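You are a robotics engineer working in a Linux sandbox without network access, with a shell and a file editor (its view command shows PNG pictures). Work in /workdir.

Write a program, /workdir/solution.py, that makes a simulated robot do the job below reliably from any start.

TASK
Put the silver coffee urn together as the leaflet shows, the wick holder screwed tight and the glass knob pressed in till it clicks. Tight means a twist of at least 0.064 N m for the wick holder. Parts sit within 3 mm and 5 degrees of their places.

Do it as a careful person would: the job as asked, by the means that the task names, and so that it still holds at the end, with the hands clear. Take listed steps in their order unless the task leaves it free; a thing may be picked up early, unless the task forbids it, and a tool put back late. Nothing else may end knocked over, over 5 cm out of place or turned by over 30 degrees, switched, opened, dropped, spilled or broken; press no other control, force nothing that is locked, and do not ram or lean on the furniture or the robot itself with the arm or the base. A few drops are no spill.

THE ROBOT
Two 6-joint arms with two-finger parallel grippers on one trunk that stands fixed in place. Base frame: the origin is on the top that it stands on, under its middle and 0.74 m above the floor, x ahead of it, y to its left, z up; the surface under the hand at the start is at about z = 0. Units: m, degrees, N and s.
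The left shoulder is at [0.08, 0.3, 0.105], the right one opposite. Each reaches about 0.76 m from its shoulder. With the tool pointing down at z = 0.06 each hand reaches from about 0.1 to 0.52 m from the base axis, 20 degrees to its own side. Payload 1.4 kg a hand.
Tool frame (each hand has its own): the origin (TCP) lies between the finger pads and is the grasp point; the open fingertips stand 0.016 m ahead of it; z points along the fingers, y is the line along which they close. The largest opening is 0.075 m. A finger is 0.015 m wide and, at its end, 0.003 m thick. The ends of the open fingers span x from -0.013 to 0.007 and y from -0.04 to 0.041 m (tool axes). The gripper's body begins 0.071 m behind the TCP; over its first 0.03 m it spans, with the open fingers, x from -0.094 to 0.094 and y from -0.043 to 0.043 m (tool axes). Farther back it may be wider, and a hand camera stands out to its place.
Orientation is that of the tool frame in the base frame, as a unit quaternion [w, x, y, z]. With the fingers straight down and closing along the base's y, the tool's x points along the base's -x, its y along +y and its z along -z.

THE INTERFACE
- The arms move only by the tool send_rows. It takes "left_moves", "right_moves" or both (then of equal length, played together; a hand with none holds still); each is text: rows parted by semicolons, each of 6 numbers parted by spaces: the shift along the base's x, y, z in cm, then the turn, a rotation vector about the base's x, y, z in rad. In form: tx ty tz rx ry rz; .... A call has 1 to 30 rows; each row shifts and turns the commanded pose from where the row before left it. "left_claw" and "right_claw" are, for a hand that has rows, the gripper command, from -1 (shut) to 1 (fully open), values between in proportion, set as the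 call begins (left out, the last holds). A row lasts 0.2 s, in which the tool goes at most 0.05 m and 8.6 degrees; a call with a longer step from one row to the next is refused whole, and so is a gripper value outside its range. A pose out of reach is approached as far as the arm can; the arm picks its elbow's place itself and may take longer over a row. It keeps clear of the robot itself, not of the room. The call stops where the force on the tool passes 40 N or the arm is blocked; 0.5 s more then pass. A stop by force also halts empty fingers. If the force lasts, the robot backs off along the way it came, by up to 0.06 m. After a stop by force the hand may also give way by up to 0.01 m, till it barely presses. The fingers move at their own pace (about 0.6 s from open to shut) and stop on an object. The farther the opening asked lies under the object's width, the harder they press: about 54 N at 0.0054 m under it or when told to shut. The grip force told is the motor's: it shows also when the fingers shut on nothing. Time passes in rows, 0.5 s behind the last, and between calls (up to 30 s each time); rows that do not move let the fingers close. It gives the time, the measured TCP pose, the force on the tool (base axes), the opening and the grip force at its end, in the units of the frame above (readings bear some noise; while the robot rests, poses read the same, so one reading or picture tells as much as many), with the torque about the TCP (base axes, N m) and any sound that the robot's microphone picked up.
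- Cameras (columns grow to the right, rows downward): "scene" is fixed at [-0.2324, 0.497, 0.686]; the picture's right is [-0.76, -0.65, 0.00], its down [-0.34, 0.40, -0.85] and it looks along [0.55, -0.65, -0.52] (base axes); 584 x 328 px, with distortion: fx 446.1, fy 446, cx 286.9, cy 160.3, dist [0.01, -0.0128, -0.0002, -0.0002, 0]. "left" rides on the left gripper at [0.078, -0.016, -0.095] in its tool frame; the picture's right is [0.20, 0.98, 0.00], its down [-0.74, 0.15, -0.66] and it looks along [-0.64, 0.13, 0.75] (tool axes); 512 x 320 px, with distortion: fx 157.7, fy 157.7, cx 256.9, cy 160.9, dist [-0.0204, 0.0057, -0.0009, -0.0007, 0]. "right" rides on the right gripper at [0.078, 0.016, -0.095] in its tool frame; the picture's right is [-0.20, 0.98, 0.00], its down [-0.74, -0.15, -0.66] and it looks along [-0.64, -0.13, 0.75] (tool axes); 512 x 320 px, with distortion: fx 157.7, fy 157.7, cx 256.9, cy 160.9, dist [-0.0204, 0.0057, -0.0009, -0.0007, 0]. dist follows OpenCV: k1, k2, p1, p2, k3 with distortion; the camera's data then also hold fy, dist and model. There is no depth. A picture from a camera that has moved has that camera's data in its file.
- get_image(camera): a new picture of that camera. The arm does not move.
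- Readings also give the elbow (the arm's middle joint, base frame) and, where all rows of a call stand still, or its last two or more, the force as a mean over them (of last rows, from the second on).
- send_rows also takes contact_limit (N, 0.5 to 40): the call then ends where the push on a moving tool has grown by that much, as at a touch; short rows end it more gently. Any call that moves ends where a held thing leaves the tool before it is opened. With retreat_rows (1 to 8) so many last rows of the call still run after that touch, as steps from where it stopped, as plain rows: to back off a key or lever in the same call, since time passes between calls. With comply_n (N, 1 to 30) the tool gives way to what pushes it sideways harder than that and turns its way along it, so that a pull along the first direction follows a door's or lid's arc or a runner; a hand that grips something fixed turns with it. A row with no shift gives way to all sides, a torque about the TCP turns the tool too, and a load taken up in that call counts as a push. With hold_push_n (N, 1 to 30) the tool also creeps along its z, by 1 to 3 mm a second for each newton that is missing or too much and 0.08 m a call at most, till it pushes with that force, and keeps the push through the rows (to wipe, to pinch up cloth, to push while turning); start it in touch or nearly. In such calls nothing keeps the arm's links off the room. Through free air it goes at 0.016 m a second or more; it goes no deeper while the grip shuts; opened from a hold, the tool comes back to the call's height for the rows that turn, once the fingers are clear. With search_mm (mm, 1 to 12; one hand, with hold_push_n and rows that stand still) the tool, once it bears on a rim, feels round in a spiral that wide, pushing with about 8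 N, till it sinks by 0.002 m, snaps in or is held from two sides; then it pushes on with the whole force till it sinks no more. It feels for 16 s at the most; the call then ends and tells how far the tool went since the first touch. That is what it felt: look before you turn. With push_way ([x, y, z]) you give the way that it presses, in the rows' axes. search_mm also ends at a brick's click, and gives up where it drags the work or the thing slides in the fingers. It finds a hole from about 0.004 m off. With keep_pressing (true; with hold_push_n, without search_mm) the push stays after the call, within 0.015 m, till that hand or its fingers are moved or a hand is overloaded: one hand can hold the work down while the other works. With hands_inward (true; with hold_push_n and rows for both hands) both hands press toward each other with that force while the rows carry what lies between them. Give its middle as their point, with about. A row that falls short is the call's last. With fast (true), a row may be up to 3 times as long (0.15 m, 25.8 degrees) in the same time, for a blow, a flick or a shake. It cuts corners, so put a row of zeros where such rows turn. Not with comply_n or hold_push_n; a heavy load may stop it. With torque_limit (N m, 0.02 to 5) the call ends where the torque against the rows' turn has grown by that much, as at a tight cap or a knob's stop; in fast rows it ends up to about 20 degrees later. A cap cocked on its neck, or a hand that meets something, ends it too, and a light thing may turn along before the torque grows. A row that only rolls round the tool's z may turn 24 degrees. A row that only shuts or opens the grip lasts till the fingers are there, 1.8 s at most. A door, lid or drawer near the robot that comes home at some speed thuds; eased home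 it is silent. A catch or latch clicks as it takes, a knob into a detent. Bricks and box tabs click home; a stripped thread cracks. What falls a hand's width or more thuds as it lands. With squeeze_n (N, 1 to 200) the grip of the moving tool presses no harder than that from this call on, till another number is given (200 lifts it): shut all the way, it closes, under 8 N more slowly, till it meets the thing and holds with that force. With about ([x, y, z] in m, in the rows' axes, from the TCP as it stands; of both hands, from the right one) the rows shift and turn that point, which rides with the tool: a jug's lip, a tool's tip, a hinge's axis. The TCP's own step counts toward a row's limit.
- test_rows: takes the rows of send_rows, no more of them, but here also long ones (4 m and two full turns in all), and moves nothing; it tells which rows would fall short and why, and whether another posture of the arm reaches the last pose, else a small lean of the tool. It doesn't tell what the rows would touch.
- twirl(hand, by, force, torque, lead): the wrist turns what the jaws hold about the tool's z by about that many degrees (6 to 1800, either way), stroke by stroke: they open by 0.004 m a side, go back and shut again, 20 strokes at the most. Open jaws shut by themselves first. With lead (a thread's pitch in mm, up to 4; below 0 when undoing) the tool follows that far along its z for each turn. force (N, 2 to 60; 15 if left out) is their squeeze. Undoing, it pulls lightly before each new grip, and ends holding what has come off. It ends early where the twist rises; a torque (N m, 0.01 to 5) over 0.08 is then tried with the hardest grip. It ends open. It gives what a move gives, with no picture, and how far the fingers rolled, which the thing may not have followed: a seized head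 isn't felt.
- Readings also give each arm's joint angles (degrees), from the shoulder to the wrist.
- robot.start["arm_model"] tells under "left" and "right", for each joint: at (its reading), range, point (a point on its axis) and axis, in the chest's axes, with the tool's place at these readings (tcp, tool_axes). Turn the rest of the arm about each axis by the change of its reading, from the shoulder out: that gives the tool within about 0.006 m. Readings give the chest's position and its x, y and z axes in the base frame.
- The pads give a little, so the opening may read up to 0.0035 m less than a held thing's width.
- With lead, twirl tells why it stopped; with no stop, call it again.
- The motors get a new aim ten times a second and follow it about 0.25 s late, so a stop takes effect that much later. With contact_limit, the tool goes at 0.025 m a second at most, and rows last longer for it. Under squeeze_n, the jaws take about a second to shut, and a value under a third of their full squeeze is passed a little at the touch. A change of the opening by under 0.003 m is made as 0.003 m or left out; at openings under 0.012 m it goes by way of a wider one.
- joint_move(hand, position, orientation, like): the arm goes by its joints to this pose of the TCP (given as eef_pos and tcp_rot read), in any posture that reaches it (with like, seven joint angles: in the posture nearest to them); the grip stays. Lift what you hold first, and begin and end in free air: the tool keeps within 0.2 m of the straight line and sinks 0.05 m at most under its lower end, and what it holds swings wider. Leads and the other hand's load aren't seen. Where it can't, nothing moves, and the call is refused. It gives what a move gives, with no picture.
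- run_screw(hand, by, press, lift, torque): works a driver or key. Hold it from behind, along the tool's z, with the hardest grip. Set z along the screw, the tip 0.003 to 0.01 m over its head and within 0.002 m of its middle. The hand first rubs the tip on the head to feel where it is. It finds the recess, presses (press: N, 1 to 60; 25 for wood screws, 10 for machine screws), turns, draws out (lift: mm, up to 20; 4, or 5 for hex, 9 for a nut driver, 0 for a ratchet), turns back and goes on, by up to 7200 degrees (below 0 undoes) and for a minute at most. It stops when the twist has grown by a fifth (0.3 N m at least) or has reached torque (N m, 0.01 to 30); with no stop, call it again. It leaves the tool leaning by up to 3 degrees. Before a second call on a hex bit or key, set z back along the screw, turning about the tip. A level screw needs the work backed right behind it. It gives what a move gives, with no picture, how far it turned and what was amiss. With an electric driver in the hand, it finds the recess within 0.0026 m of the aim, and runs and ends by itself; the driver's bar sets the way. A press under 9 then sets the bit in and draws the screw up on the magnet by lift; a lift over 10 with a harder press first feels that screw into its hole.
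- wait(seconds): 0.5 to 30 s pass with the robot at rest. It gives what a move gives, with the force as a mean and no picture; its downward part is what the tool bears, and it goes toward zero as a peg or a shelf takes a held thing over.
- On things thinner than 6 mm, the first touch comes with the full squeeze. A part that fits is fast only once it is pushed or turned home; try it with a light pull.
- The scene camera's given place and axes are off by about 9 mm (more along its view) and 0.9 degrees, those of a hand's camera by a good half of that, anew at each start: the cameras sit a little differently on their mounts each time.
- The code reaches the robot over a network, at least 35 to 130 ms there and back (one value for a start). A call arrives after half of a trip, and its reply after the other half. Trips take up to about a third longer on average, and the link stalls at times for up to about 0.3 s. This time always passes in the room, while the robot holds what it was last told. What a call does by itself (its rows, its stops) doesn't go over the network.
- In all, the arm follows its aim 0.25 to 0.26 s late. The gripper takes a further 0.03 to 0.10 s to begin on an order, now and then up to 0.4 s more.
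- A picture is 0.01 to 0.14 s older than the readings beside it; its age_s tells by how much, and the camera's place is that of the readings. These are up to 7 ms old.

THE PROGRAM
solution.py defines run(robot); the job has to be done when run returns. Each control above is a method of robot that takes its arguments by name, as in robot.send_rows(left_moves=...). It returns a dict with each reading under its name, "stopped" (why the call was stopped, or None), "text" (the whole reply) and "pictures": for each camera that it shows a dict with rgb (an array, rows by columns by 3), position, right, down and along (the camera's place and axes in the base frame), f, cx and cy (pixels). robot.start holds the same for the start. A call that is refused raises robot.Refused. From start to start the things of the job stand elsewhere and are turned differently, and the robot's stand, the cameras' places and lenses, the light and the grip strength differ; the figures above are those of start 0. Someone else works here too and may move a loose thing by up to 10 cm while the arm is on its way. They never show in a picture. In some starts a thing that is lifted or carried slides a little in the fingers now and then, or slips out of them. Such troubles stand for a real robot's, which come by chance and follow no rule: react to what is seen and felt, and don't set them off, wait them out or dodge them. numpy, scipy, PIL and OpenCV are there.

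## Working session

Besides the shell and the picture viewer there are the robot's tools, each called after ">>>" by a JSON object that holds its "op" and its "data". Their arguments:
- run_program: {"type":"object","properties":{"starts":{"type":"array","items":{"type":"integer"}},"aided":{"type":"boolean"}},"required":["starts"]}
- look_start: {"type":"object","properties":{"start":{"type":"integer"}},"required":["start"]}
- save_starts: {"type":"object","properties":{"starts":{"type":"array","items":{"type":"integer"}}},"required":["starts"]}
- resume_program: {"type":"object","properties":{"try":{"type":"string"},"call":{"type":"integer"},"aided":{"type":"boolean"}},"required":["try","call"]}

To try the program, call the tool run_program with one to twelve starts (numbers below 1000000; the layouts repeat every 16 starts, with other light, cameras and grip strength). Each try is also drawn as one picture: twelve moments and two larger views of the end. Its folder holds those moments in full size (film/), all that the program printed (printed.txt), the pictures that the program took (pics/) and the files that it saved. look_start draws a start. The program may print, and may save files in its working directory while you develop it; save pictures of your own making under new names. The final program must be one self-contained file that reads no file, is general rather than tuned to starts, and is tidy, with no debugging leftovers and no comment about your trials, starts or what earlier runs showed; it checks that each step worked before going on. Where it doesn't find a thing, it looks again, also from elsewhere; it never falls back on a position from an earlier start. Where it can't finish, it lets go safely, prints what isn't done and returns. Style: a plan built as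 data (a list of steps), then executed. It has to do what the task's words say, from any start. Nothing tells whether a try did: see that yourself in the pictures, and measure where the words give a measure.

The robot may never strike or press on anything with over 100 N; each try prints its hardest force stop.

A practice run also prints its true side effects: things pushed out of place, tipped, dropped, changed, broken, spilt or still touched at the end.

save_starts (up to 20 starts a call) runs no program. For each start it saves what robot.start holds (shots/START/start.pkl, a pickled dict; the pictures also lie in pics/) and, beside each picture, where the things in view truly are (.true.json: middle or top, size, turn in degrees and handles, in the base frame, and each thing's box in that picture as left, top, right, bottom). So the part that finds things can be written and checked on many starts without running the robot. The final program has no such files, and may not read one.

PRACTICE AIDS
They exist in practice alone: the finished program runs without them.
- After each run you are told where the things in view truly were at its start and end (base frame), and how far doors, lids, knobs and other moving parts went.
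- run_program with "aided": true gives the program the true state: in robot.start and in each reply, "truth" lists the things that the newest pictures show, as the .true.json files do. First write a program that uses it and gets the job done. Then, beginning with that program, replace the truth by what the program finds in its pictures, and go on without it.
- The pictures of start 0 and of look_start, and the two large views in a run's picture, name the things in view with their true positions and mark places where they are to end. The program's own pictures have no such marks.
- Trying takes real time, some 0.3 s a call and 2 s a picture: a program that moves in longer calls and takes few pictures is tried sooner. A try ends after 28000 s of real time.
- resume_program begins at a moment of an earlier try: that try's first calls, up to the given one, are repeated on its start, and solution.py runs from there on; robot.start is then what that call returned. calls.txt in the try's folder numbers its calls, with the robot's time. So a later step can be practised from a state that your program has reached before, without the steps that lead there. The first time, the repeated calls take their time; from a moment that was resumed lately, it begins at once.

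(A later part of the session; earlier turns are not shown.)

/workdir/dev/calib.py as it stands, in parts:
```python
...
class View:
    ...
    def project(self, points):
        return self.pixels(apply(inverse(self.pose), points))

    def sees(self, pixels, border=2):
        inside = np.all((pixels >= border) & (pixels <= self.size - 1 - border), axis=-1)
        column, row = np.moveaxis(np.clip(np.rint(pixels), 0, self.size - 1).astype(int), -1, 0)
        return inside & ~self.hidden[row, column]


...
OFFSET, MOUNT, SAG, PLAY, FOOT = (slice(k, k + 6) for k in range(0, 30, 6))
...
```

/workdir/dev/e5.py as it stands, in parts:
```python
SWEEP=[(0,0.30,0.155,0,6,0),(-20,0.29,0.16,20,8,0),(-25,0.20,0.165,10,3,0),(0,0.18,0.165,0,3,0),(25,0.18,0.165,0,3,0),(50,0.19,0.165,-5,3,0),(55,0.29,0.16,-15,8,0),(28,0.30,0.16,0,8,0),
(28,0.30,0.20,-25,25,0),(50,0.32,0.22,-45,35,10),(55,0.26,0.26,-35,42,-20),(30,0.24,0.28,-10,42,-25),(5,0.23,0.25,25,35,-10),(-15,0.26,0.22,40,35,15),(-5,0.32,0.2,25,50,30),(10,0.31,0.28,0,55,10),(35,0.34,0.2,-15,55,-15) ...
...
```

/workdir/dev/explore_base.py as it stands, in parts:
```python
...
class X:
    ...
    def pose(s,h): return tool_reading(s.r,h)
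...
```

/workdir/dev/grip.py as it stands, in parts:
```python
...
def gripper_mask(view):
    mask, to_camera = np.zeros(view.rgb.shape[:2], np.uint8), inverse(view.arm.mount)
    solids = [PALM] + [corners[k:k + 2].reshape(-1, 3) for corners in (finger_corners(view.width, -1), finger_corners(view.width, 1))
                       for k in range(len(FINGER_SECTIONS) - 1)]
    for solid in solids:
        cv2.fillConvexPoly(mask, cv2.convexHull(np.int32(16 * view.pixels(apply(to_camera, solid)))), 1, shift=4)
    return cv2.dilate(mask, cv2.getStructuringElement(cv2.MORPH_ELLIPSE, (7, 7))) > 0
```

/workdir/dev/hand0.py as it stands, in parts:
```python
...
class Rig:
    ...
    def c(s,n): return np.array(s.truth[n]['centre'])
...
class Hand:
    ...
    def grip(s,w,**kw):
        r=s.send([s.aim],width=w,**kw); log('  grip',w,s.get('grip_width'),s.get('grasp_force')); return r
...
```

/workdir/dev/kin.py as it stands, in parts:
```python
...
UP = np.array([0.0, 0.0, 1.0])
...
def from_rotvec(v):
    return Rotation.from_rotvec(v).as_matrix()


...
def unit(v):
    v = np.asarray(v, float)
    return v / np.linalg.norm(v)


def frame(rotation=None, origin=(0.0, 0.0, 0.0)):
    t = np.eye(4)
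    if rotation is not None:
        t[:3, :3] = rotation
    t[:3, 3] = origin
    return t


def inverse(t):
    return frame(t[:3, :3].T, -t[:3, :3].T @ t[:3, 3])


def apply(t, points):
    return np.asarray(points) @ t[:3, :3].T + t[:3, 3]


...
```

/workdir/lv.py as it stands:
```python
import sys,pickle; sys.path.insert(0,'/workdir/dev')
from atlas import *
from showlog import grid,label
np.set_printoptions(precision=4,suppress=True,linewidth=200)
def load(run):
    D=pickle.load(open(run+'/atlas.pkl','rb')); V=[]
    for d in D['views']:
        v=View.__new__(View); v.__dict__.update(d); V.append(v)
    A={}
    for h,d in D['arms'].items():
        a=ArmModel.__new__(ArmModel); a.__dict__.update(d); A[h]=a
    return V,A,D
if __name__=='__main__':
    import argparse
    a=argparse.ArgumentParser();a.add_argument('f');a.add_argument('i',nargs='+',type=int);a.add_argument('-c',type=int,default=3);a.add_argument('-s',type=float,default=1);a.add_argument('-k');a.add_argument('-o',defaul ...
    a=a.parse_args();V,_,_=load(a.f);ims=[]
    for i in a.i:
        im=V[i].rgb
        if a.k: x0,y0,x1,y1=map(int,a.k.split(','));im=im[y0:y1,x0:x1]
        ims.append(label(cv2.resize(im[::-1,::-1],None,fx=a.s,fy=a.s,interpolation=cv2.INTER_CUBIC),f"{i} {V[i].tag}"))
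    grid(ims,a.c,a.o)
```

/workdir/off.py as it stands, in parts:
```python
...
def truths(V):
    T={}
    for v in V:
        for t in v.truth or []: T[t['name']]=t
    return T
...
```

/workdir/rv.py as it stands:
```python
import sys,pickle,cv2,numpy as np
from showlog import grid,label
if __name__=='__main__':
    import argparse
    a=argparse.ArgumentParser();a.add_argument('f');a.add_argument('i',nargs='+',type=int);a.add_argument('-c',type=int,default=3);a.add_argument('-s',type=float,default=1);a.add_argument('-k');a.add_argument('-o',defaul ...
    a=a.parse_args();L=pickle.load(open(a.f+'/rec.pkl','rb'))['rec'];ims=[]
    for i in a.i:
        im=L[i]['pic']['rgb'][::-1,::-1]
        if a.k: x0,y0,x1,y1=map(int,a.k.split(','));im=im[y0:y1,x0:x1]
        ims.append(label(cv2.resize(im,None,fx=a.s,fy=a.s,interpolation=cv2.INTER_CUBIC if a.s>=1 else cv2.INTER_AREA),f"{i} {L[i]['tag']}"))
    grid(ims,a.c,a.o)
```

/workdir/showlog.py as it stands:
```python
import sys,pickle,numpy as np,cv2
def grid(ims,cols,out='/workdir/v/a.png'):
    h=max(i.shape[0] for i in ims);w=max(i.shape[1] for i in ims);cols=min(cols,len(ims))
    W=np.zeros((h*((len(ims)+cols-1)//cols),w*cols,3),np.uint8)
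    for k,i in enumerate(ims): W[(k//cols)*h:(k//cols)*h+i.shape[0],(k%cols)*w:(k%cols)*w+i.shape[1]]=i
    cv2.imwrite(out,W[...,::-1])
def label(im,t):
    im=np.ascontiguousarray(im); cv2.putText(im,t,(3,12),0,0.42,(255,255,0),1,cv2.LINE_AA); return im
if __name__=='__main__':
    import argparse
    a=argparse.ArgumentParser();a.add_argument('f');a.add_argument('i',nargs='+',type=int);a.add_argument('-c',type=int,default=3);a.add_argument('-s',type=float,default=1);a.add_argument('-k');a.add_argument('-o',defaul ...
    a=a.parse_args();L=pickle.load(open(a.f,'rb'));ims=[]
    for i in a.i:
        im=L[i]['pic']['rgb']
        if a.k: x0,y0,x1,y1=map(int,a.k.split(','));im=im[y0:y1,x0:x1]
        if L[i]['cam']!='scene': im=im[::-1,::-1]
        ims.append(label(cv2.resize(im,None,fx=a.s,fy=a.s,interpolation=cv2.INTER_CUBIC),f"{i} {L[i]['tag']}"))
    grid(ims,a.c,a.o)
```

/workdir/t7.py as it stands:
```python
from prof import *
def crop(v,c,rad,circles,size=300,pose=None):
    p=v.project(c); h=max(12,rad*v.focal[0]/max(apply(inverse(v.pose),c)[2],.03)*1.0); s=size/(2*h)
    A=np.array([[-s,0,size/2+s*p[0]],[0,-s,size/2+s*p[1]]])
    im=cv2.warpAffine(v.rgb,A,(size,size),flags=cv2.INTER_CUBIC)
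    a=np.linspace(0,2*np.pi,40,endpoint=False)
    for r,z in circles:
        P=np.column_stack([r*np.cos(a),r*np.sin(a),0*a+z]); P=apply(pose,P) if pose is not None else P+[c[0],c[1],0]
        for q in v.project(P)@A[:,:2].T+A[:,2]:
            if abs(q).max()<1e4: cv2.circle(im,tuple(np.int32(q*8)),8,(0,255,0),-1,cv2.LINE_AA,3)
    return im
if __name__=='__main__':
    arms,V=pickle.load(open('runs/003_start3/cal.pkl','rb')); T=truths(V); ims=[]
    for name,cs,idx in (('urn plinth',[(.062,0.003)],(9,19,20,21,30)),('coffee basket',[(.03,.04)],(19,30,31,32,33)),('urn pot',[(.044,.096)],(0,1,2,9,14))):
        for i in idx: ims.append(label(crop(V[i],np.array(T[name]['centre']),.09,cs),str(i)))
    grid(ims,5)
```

View /workdir/v/b.png

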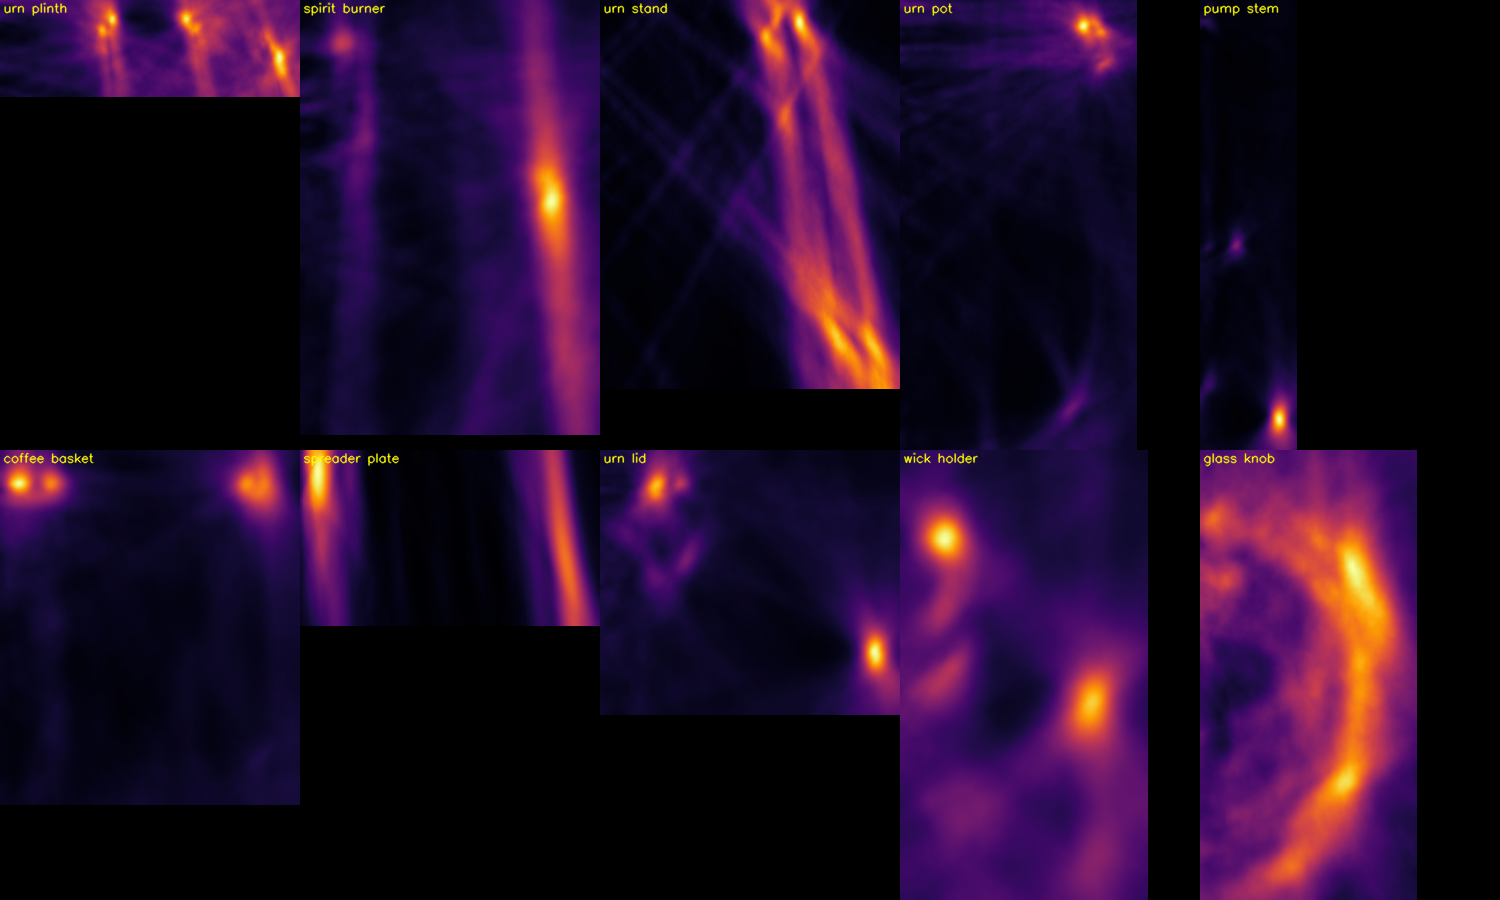

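```bash
cd /workdir && cat > t9.py <<'E'
from t7 import *
arms,V=pickle.load(open('runs/003_start3/cal.pkl','rb')); T=truths(V); C=pickle.load(open('runs/003_start3/C.pkl','rb'))
def ruler(v,c,z0,rad,size=380):
    p=v.project(c); h=rad*v.focal[0]/apply(inverse(v.pose),c)[2]; s=size/(2*h)
    A=np.array([[-s,0,size/2+s*p[0]],[0,-s,size/2+s*p[1]]])
    im=cv2.warpAffine((255*(v.rgb/255.)**.75).astype(np.uint8),A,(size,size),flags=cv2.INTER_CUBIC)
    d=c-v.pose[:3,3]; e=unit(np.cross(d,UP))
    for z in np.arange(0,2*(c[2]-z0)+.004,.005):
        for r in np.arange(0,rad,.005):
            q=v.project(np.array([c[0],c[1],z0+z])+r*e)@A[:,:2].T+A[:,2]; cv2.circle(im,tuple(np.int32(q*8)),8,(0,255,0) if round(z*200)%2==0 and round(r*200)%2==0 else (0,140,255),-1,cv2.LINE_AA,3)
    return im
ims=[]
for name,rad,idx in eval(sys.argv[1]):
    for i in idx: ims.append(label(ruler(V[i],C[name],T[name]['foot_top_z'][0],rad),f'{name} {i}'))
grid(ims,4)
E
python3 t9.py "[('spirit burner',.036,(12,13)),('wick holder',.024,(17,18)),('glass knob',.024,(40,41,42,43)),('spreader plate',.04,(47,48)),('urn lid',.055,(37,38))]"
```

```text
(no output)
```

View /workdir/v/a.png

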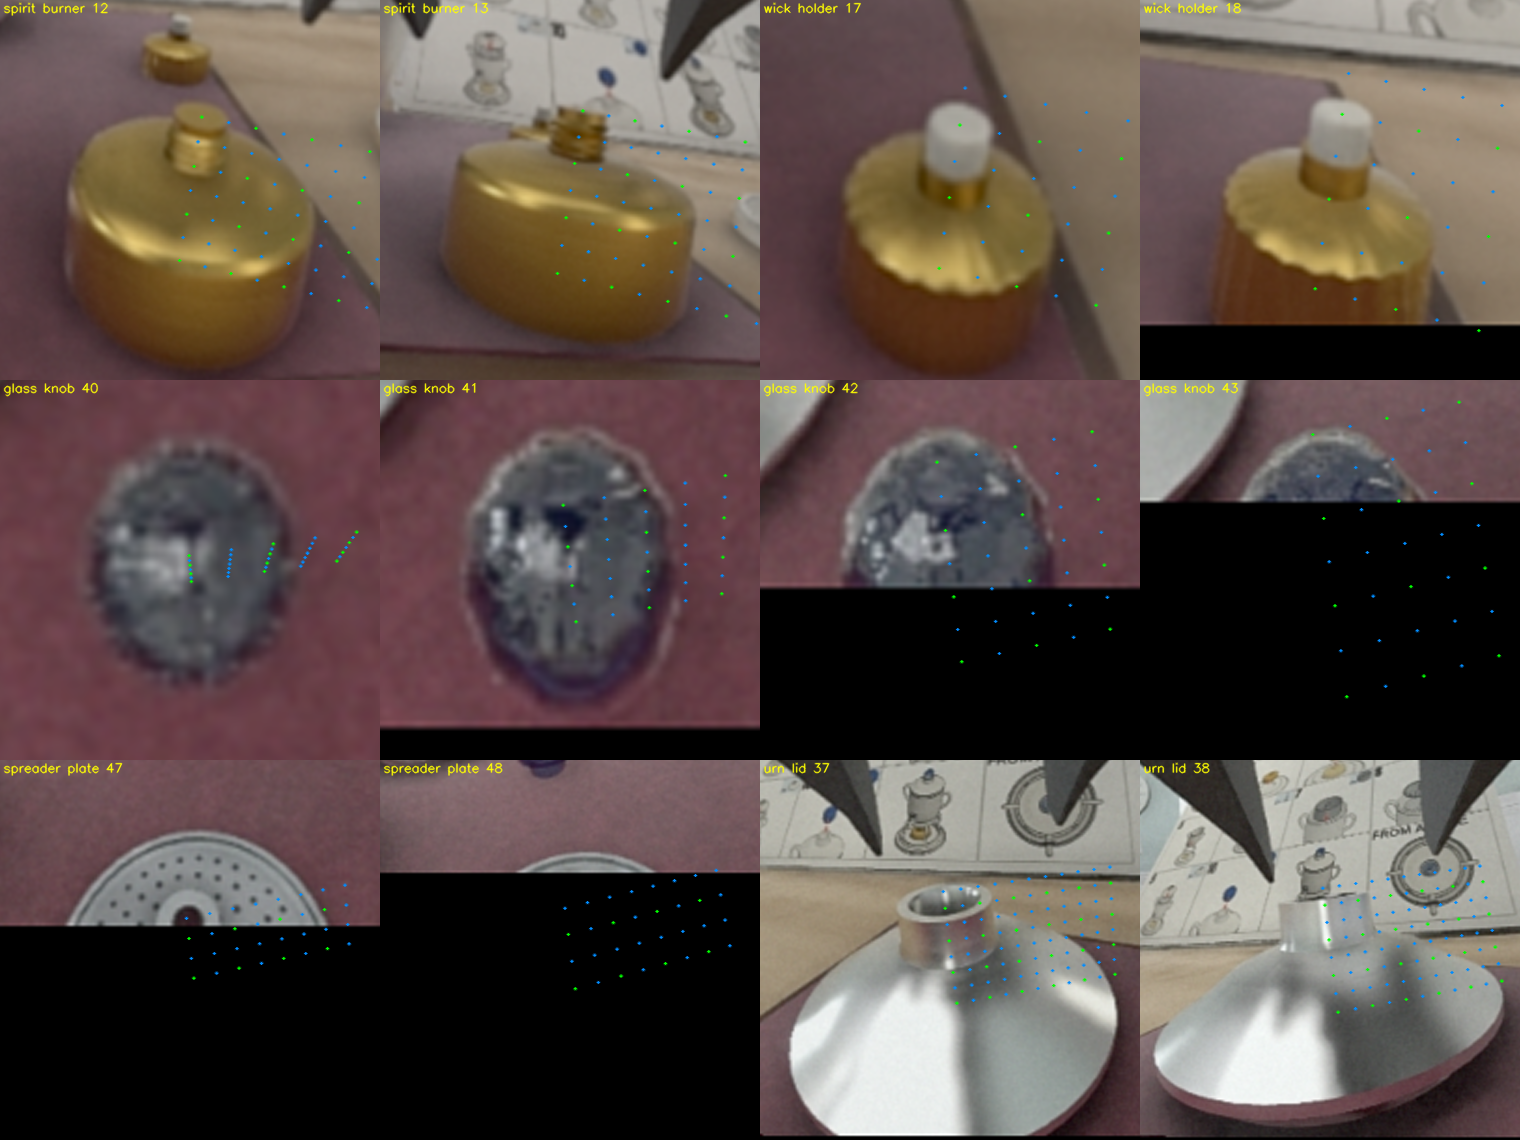

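```bash
cd /workdir && python3 t9.py "[('urn plinth',.068,(11,21,22,23)),('urn stand',.062,(7,8,12,13)),('urn pot',.075,(0,2,3,17))]"; python3 - <<'E'
from lv import *
V,_,_=load('runs/005_start3')
print([(i,v.hand[0],v.tag) for i,v in enumerate(V) if i>=42])
E
```

```text
[(42, 'r', 'coffee basket above'), (43, 'r', 'coffee basket at'), (44, 'r', 'coffee basket shut'), (45, 'r', 'coffee basket lifted'), (46, 'l', 'coffee basket 30'), (47, 'r', 'coffee basket held 30'), (48, 'l', 'coffee basket 60'), (49, 'r', 'coffee basket held 60'), (50, 'l', 'coffee basket 85'), (51, 'r', 'coffee basket held 85'), (52, 'r', 'spreader plate above'), (53, 'r', 'spreader plate at'), (54, 'r', 'spreader plate shut'), (55, 'r', 'spreader plate lifted'), (56, 'l', 'spreader plate 30'), (57, 'r', 'spreader plate held 30'), (58, 'l', 'spreader plate 60'), (59, 'r', 'spreader plate held 60'), (60, 'l', 'spreader plate 85'), (61, 'r', 'spreader plate held 85'), (62, 'r', 'urn lid above'), (63, 'r', 'urn lid at'), (64, 'r', 'urn lid shut'), (65, 'r', 'urn lid lifted'), (66, 'l', 'urn lid 30'), (67, 'r', 'urn lid held 30'), (68, 'l', 'urn lid 60'), (69, 'r', 'urn lid held 60'), (70, 'l', 'urn lid 85'), (71, 'r', 'urn lid held 85'), (72, 'r', 'glass knob above'), (73, 'r', 'glass knob at'), (74, 'r', 'glass knob shut'), (75, 'r', 'glass knob lifted'), (76, 'l', 'glass knob 30'), (77, 'r', 'glass knob held 30'), (78, 'l', 'glass knob 60'), (79, 'r', 'glass knob held 60'), (80, 'l', 'glass knob 85'), (81, 'r', 'glass knob held 85'), (82, 'r', 'pump stem above'), (83, 'r', 'pump stem at'), (84, 'r', 'pump stem shut'), (85, 'r', 'pump stem lifted'), (86, 'l', 'pump stem 30'), (87, 'r', 'pump stem held 30'), (88, 'l', 'pump stem 60'), (89, 'r', 'pump stem held 60'), (90, 'l', 'pump stem 85'), (91, 'r',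 'pump stem held 85')]
```

View /workdir/v/a.png

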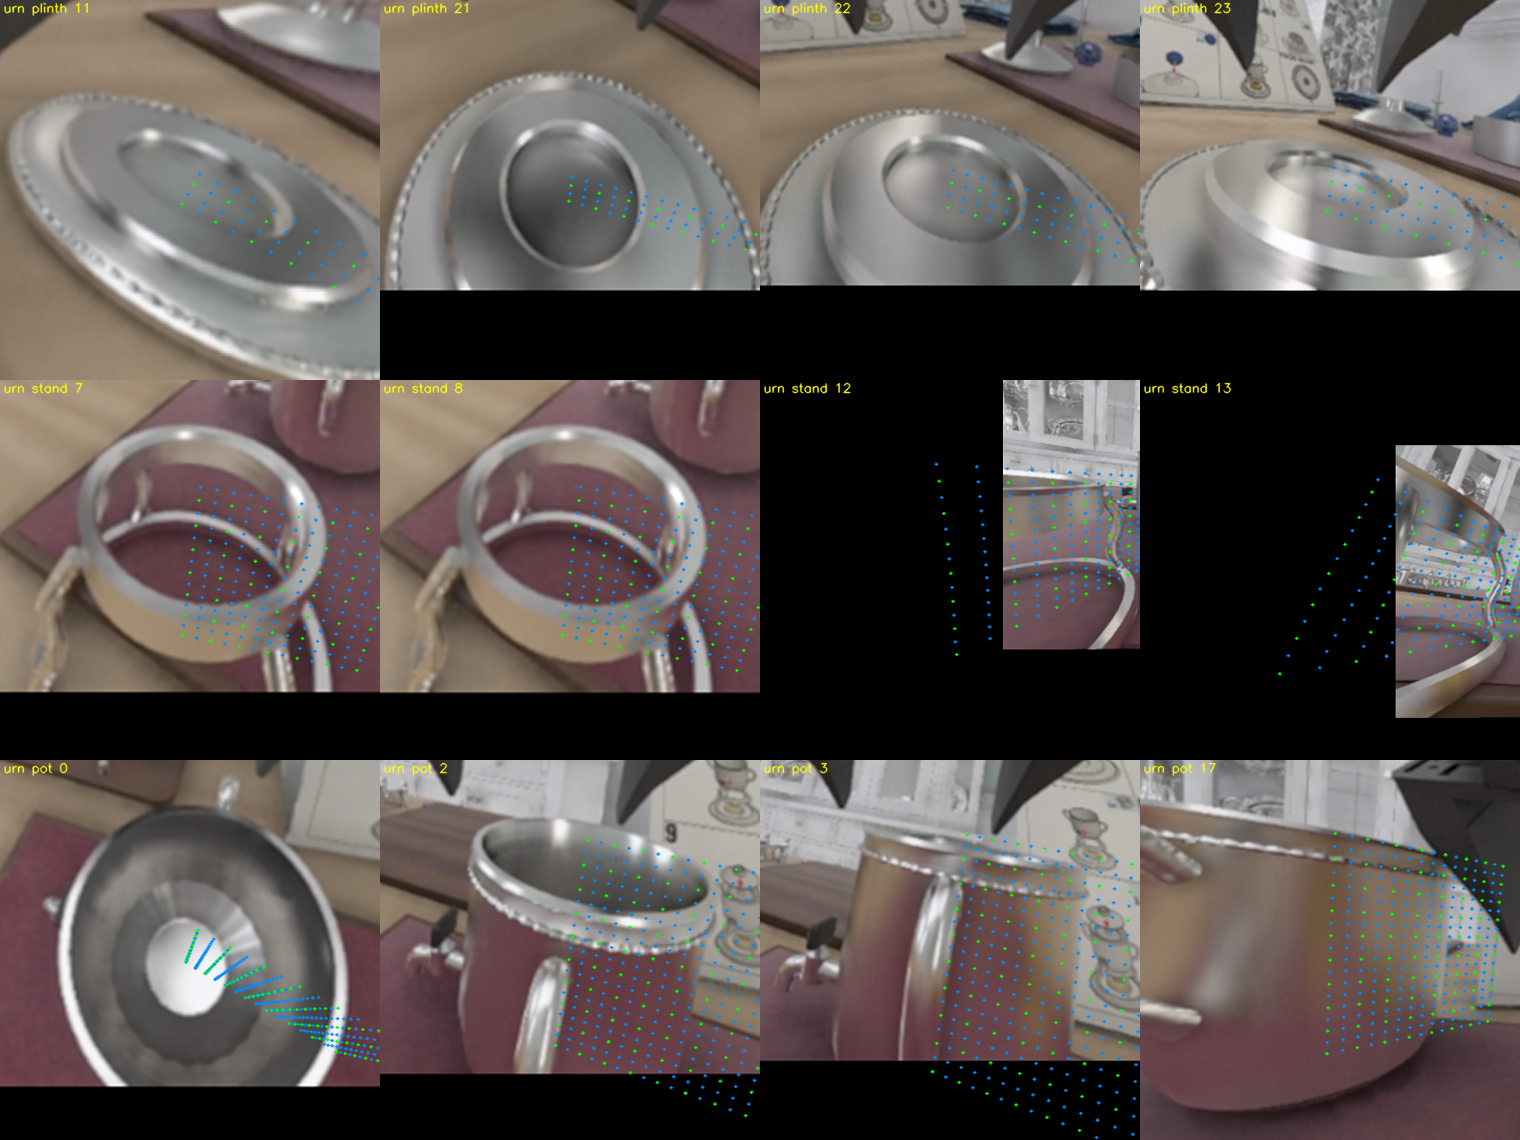

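```bash
cd /workdir
cat > dev/shapes.py <<'E'
from grip import *  #DEV

# -------------------------------------------------------------- part shapes
# Half sections (radius, height, and how well the corner shows as a line), in mm, anticlockwise.
SECTIONS = {
    "plinth": [[(0, 0, 0), (62, 0, 0), (61.7, 5.5, 1), (59, 8, 0), (43.3, 8, 0), (43.3, 11.7, 1), (41.2, 14, 1), (25.2, 14, 1),
                (23, 11.7, 1), (23, 8, 0), (0, 8, 0)]],
    "burner": [[(0, 0, 0), (22.5, 0, 0), (22.5, 16.3, 0.5), (20, 18.3, 0), (5, 20.5, 0), (4.6, 30, 0.5), (0, 30, 0)]],
    "wick holder": [[(0, 0, 0), (13, 0, 0), (13, 9.7, 1), (4.5, 13, 0), (4.5, 16, 0), (3.7, 16, 0), (3.7, 21.5, 0), (0, 22, 0)]],
    "stand": [[(43.5, 0, 0), (50, 0, 0), (49.7, 4.5, 1), (43.5, 4.5, 1)],
              [(30.5, 45, 0), (36, 45, 0), (36.2, 62, 1), (32.5, 62, 0.5), (30.5, 59.5, 1)]],
    "pot": [[(0, 0, 0), (30, 0, 0), (30, 5, 0), (36, 6, 0), (42, 16, 0), (42, 77, 0), (44, 78.5, 0), (43, 80, 0), (43.3, 86, 1), (41.5, 88, 0),
             (39.8, 86.5, 1), (39.8, 18, 0), (30, 12, 0), (18.5, 3, 1), (0, 3, 0)]],
    "stem": [[(0, 0, 0), (18, 0, 0), (18, 3.3, 1), (2.5, 11, 0), (2.5, 37, 0), (9, 37, 0), (9, 39.5, 1), (2.5, 39.5, 0), (2.5, 90, 0), (0, 90, 0)]],
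    "basket": [[(3, 0, 0), (30, 0, 0), (30, 32, 1), (28, 32, 1), (28, 2, 0), (6.4, 2, 0), (6.4, 32, 1), (3, 32, 1)]],
    "spreader": [[(3, 0, 0), (31, 0, 0), (31, 3, 1), (6.4, 3, 0), (6.4, 13, 1), (3, 13, 1)]],
    "lid": [[(0, 0, 0), (39, 0, 0), (39, 4, 0), (43.5, 4, 0), (43.5, 7, 1), (13, 22, 0), (13.2, 33, 1), (9.5, 33, 1), (9.5, 24, 0), (0, 24, 0)]],
    "knob": [[(0, 0, 0), (8.5, 0, 0), (8.5, 5, 0), (12.3, 7, 0), (13.3, 14, 0), (12.7, 21.5, 0), (8.5, 26, 0), (0, 27, 0)]],
}


class Shape:
    """A solid of revolution about z, made of sections that each stand at their own height."""

    def __init__(self, *levels):
        loops = [np.array(loop, float) * (0.001, 0.001, 1) + (0, height, 0) for name, height in levels for loop in SECTIONS[name]]
        self.corner, self.marked = np.vstack(loops)[:, :2], np.vstack(loops)[:, 2]
        self.side = np.vstack([np.roll(loop, -1, 0) - loop for loop in loops])[:, :2]
        self.length = np.linalg.norm(self.side, axis=1)
        self.normal = self.side[:, ::-1] * (1, -1) / self.length[:, None]
        before = np.concatenate([np.roll(block, 1) for block in np.split(np.arange(len(self.side)), np.cumsum([len(l) for l in loops])[:-1])])
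        self.normal_before = self.normal[before]
        self.convex = np.sum(self.normal_before * self.side, 1) < 0
        self.real = self.corner[:, 0] + np.abs(self.side[:, 0]) > 0
        self.radius, self.height = self.corner.max(0)
        self.middle = np.array([0, 0, self.height / 2])

    def blocks(self, points, eye):
        """Which of the lines from points to an eye (both in the shape's frame) pass through the solid."""
        ray = (eye - points)[:, None, :]
        corner, side, (nr, nz) = self.corner[self.real], self.side[self.real], self.normal[self.real].T
        p = points[:, None, :]
        level, climb = nr * corner[:, 0] + nz * (corner[:, 1] - p[..., 2]), nz * ray[..., 2]
        a = nr**2 * np.sum(ray[..., :2]**2, -1) - climb**2
        b = nr**2 * np.sum(ray[..., :2] * p[..., :2], -1) + level * climb
        c = nr**2 * np.sum(p[..., :2]**2, -1) - level**2
        root = np.sqrt(np.maximum(b * b - a * c, 0))
        t = (-b + np.stack([root, -root])) / np.where(np.abs(a) < 1e-14, 1e-14, a)
        hit = p + t[..., None] * ray
        dr, dz = np.hypot(hit[..., 0], hit[..., 1]) - corner[:, 0], hit[..., 2] - corner[:, 1]
        along = (dr * side[:, 0] + dz * side[:, 1]) / np.sum(side**2, 1)
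        return np.any((t > 0) & (t < 1) & (along >= 0) & (along <= 1) & (np.abs(dr * nr + dz * nz) < 1e-5), (0, 2))

    def edges(self, eye, spacing):
        """Points, tangents and weights of the outline and of the marked corners that an eye sees."""
        range_, bearing = np.hypot(eye[0], eye[1]), np.arctan2(eye[1], eye[0])
        rings = np.flatnonzero((self.corner[:, 0] > 0.002) & (self.convex | (self.marked > 0)))
        counts = np.maximum(2 * np.pi * self.corner[rings, 0] / spacing, 8).astype(int)
        ring = np.repeat(rings, counts)
        turn = np.concatenate([(np.arange(n) + 0.5) * 2 * np.pi / n for n in counts])
        sight = np.column_stack([range_ * np.cos(turn), np.full(len(turn), eye[2])]) - self.corner[ring]
        front, front_before = np.sum(sight * self.normal[ring], 1) > 0, np.sum(sight * self.normal_before[ring], 1) > 0
        weight = np.where(front != front_before, 1.0 * self.convex[ring], self.marked[ring] * front)
        lift = self.normal[ring] + self.normal_before[ring]

        nr, nz = self.normal.T
        grazing = (nr * self.corner[:, 0] - nz * (eye[2] - self.corner[:, 1])) / np.where(np.abs(nr * range_) < 1e-9, 1e-9, nr * range_)
        walls = np.flatnonzero((np.abs(grazing) < 0.97) & (nr > 0.01) & self.real)
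        counts = np.rint(self.length[walls] / spacing).astype(int)
        wall = np.tile(np.repeat(walls, counts), 2)
        share = np.tile(np.concatenate([np.zeros(0)] + [(np.arange(n) + 0.5) / n for n in counts]), 2)
        wall_turn = np.arccos(grazing[wall]) * np.repeat([1, -1], len(wall) // 2)

        turn = bearing + np.r_[turn, wall_turn]
        out = np.column_stack([np.cos(turn), np.sin(turn)])

        def spun(flat):
            return np.column_stack([out * flat[:, :1], flat[:, 1]])
        points = spun(np.vstack([self.corner[ring], self.corner[wall] + share[:, None] * self.side[wall]]))
        tangents = spun(np.vstack([0 * lift, self.side[wall] / self.length[wall, None]]))
        tangents[:len(ring), :2] = out[:len(ring), ::-1] * (-1, 1)
        weight = np.r_[weight, np.ones(len(wall))]
        keep = np.flatnonzero(weight > 0)
        keep = keep[~self.blocks((points + 0.0003 * spun(np.vstack([lift, self.normal[wall]])))[keep], eye)]
        self.source = np.r_[ring, wall][keep], np.r_[0 * ring, share][keep], out[keep]  #DEV
        return points[keep], tangents[keep], weight[keep]


SHAPES = {name: Shape((name, 0.0)) for name in SECTIONS}
E
cat > dev/fit.py <<'E'
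from shapes import *  #DEV

# ------------------------------------------------------------- pose fitting
def prepare(view):
    """Adds the gripper's mask and the colour gradients, in units of what counts as a clear edge."""
    view.hidden = gripper_mask(view)
    smooth = cv2.GaussianBlur(view.rgb.astype(np.float32), (0, 0), 0.6)
    dx, dy = cv2.Scharr(smooth, -1, 1, 0) / 32, cv2.Scharr(smooth, -1, 0, 1) / 32
    tensor = np.dstack([(dx * dx).sum(2), (dx * dy).sum(2), (dy * dy).sum(2)])
    grain = np.percentile(tensor[..., 0] + tensor[..., 2], 30)
    view.tensor = tensor / np.float32(9 * grain + 25)
    return view


def edge_strength(view, pixels, normals):
    """How strongly the colour changes across, rather than along, a line through the pixels."""
    xx, xy, yy = np.moveaxis(cv2.remap(view.tensor, pixels.astype(np.float32), None, cv2.INTER_CUBIC), -1, 0)
    nx, ny = normals[..., 0], normals[..., 1]
    across = xx * nx * nx + 2 * xy * nx * ny + yy * ny * ny
    return np.sqrt(np.maximum(across - 3 * (xx + yy - across), 0))


def outline(shape, pose, view, eye, screens=()):
    """Edge points of a shape that a camera at eye can see; screens are other solids in the base frame."""
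    local = apply(inverse(pose), eye[:3, 3])
    points, tangents, weight = shape.edges(local, 2.5 * np.linalg.norm(local - shape.middle) / view.focal[0])
    ahead = apply(inverse(eye) @ pose, points)
    keep = view.sees(view.pixels(ahead), 3) & (ahead[:, 2] > 0.02)
    for other, place in screens:
        to_other = inverse(place) @ view.pose
        sight, centre = unit(ahead.mean(0)) if keep.any() else UP, apply(inverse(to_other), other.middle)
        if keep.any() and np.linalg.norm(np.cross(sight, centre)) < 2 * (other.radius + other.height + shape.radius):
            keep[keep] = ~other.blocks(apply(to_other, ahead[keep]), to_other[:3, 3])
    outline.keep = keep  #DEV
    return points[keep], tangents[keep], weight[keep]


def match_edges(view, to_camera, points, tangents, reach):
    """For each model point: the edge's normal in the picture, the way (px) to the best edge near it, and its merit."""
    ahead = apply(to_camera, points)
    pixels = view.pixels(ahead)
    run = view.pixels(ahead + 1e-5 * tangents @ to_camera[:3, :3].T) - pixels
    normals = run[:, ::-1] * (1, -1) / (np.linalg.norm(run, axis=1, keepdims=True) + 1e-12)
    steps = np.arange(-np.ceil(5 * reach) - 1, np.ceil(5 * reach) + 2) / 2
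    probes = pixels[:, None] + steps[:, None] * normals[:, None]
    strength = edge_strength(view, probes, normals[:, None]) * view.sees(probes, 0)
    left, mid, right = strength[:, :-2], strength[:, 1:-1], strength[:, 2:]
    way = steps[1:-1] + 0.25 * (left - right) / np.minimum(left - 2 * mid + right, -1e-6)
    merit = np.where((mid > left) & (mid >= right), mid**2 / (1 + mid**2) * np.exp(-0.5 * np.minimum((way / reach)**2, 50)), 0)
    rows, best = np.arange(len(points)), merit.argmax(1)
    return normals, np.clip(way[rows, best], steps[0], steps[-1]), merit[rows, best]


class Fit:
    """A shape's pose, drawn to the edges in some views and held back by a prior."""

    def __init__(self, shape, pose, views, spread, screens=(), held=False, reaches=(2.5, 1.8, 1.2, 0.9, 0.7, 0.7)):
        eyes = [view.arm.mount if held else view.pose for view in views]
        firmness = np.diag(np.asarray(spread, float)**-2.0) if np.ndim(spread) == 1 else spread
        self.pose, drift = pose, np.zeros(6)
        for k, reach in enumerate(reaches):
            if k % 3 == 0:
                outlines = [outline(shape, self.pose, view, eye, screens) for view, eye in zip(views, eyes)]
            centre = apply(self.pose, shape.middle)
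            self.info, pull = firmness.copy(), -firmness @ drift
            self.merits, self.sizes = np.zeros(len(views)), np.zeros(len(views))
            for i, (view, eye, (points, tangents, weight)) in enumerate(zip(views, eyes, outlines)):
                if len(points) < 6:
                    continue
                normals, way, merit = match_edges(view, inverse(eye) @ self.pose, points, tangents, reach)
                placed = apply(self.pose, points)
                ahead = apply(inverse(eye), placed)
                slope = np.column_stack([normals, -np.sum(normals * ahead[:, :2], 1) / ahead[:, 2]]) * view.focal[0] / ahead[:, 2:]
                slope = slope @ eye[:3, :3].T
                slope = np.hstack([slope, np.cross(placed - centre, slope)])
                trust = weight * merit / (reach + 0.3)**2
                self.info += slope.T @ (slope * trust[:, None])
                pull += slope.T @ (trust * way)
                self.merits[i], self.sizes[i] = weight @ merit, weight.sum()
            step = np.linalg.solve(self.info, pull)
            drift += step
            self.pose = frame(from_rotvec(step[3:]), centre + step[:3]) @ frame(None, -centre) @ self.pose
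        self.score = self.merits.sum() / (self.sizes.sum() + 10)
E
cat > vis.py <<'E'
from off import *
from fit import *
NAME={'plinth':'urn plinth','burner':'spirit burner','wick holder':'wick holder','stand':'urn stand','pot':'urn pot','stem':'pump stem','basket':'coffee basket','spreader':'spreader plate','lid':'urn lid','knob':'glass knob'}
def draw(v,items,size=300,text='',zoom=1.25,dots=True):
    """items: (shape,pose,eye or None)"""
    sh,pose,eye=items[0]; eye=v.pose if eye is None else eye
    c=apply(inverse(eye)@pose,sh.middle); p=v.pixels(c); h=max(12,zoom*np.hypot(sh.radius,sh.height/2)*v.focal[0]/max(c[2],.03)); s=size/(2*h)
    A=np.array([[-s,0,size/2+s*p[0]],[0,-s,size/2+s*p[1]]])
    im=cv2.warpAffine((255*(v.rgb/255.)**.8).astype(np.uint8),A,(size,size),flags=cv2.INTER_CUBIC)
    for sh,pose,eye in items if dots else []:
        eye=v.pose if eye is None else eye
        P,T,w=outline(sh,pose,v,eye)
        if len(P)==0: continue
        n,way,m=match_edges(v,inverse(eye)@pose,P,T,0.8)
        for q,mm in zip(v.pixels(apply(inverse(eye)@pose,P))@A[:,:2].T+A[:,2],m): cv2.circle(im,tuple(np.int32(q*8)),8,(int(255*(1-mm)),int(255*min(1,mm*1.5)),0),-1,cv2.LINE_AA,3)
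    return label(im,text)
def near(V,c,d=0.3,n=8): return sorted([v for v in V if v.sees(v.project(c)) and np.linalg.norm(v.pose[:3,3]-c)<d],key=lambda v:np.linalg.norm(v.pose[:3,3]-c))[:n]
def tilt(P): return np.degrees(np.arccos(np.clip(P[2,2],-1,1)))
FREE=[.01,.01,.01,.2,.2,.2]
E
cat > t10.py <<'E'
from vis import *
arms,V=pickle.load(open('runs/003_start3/cal.pkl','rb')); T=truths(V); C=pickle.load(open('runs/003_start3/C.pkl','rb')); [prepare(v) for v in V]
ims=[]
for n in sys.argv[1:]:
    n=n.replace('_',' ');c=C[NAME[n]].copy(); W=near(V,c); c[2]=T[NAME[n]]['foot_top_z'][0]; t=time.time()
    f=Fit(SHAPES[n],frame(None,c),W,FREE); print(n,(f.pose[:3,3]-c)*1000,round(tilt(f.pose),1),round(f.score,2),round(time.time()-t,2))
    ims+=[draw(v,[(SHAPES[n],f.pose,None)],300,n) for v in (W+W)[:5]]
grid(ims,5)
E
python3 t10.py plinth burner wick_holder stand pot stem basket spreader lid knob;python3 t10.py plinth burner wick_holder stand >/dev/null
```

```text
plinth [-0.348  0.272 -0.326] 0.7 0.54 0.06
burner [0.068 0.081 0.543] 0.3 0.47 0.02
wick holder [-0.392 -0.046  0.212] 0.5 0.52 0.02
stand [-0.314  0.126  0.124] 0.4 0.45 0.05
pot [-0.49  -0.096 -0.978] 0.5 0.48 0.05
stem [ 0.049 -0.194  0.48 ] 1.7 0.54 0.03
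basket [-0.445  0.402 -0.114] 0.9 0.66 0.03
spreader [0.221 0.119 0.757] 0.5 0.81 0.01
lid [ 0.128  0.258 -0.644] 0.7 0.55 0.03
knob [ 1.672  0.135 -1.137] 2.7 0.46 0.02
```

View /workdir/v/a.png

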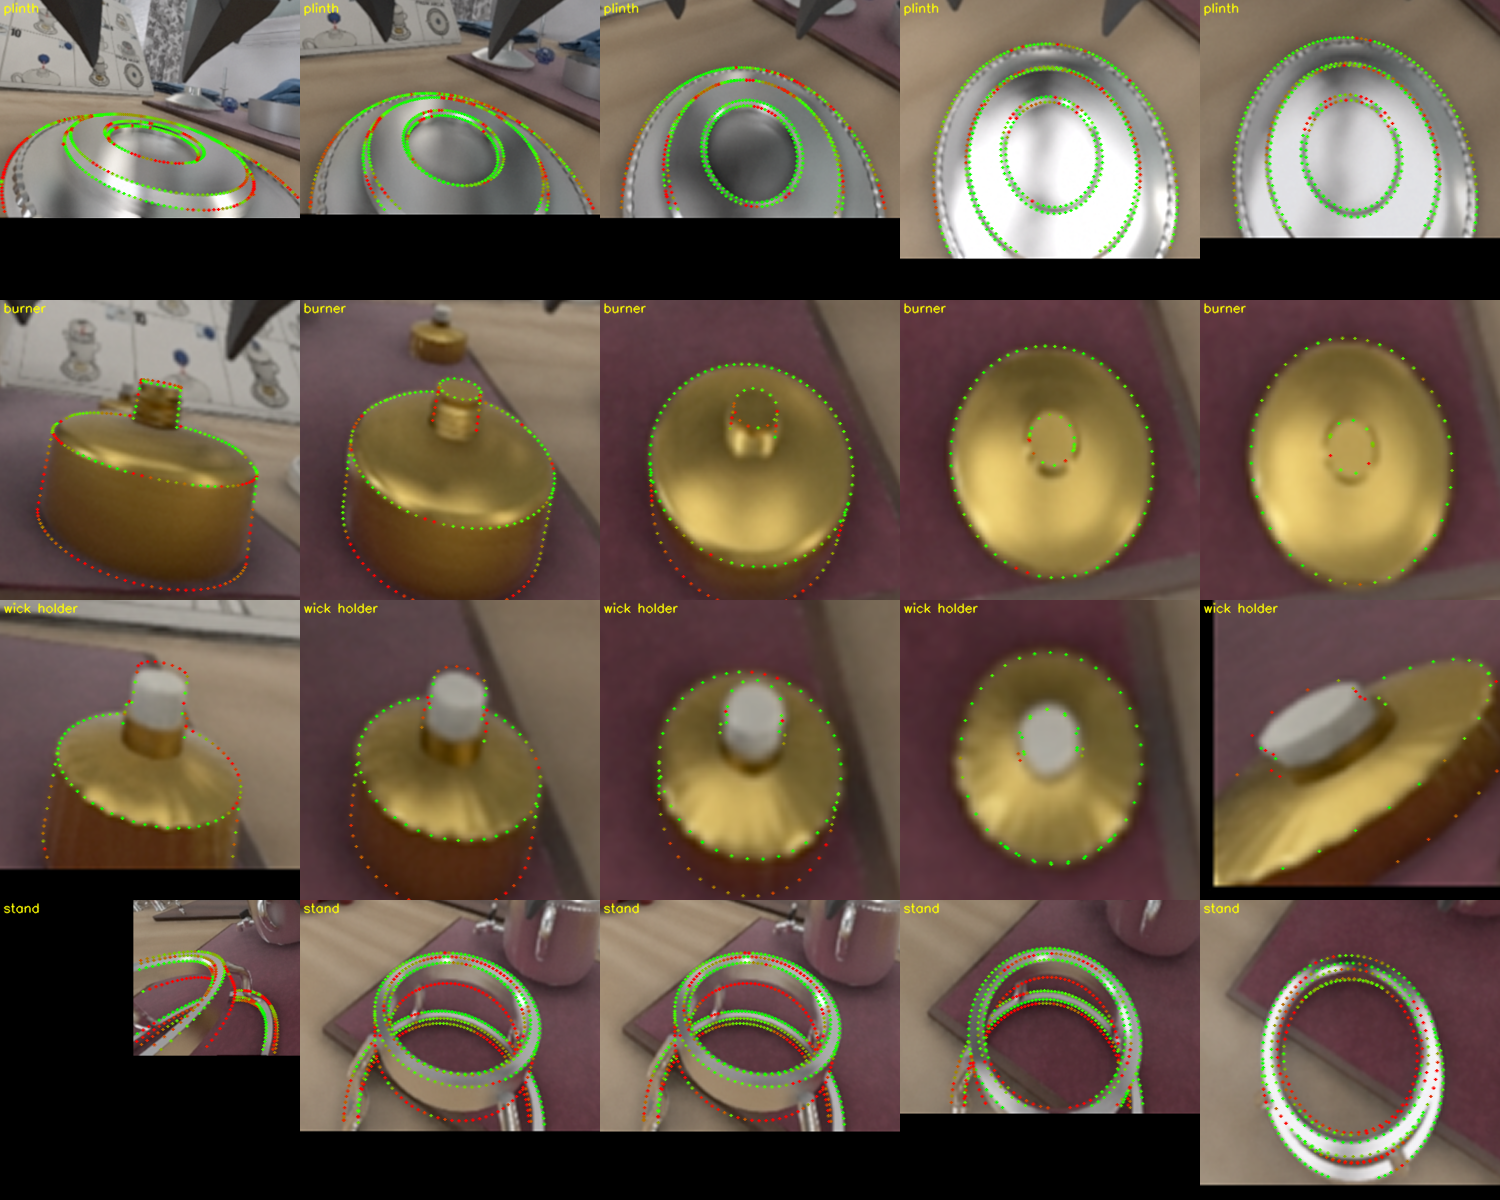

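```bash
cd /workdir && python3 t10.py pot stem basket lid knob >/dev/null; python3 lv.py runs/005_start3 46 48 50 66 68 70 76 78 80 86 88 90 -k 150,30,370,200 -s 1.7 -c 4 -o v/b.png
```

```text
(no output)
```

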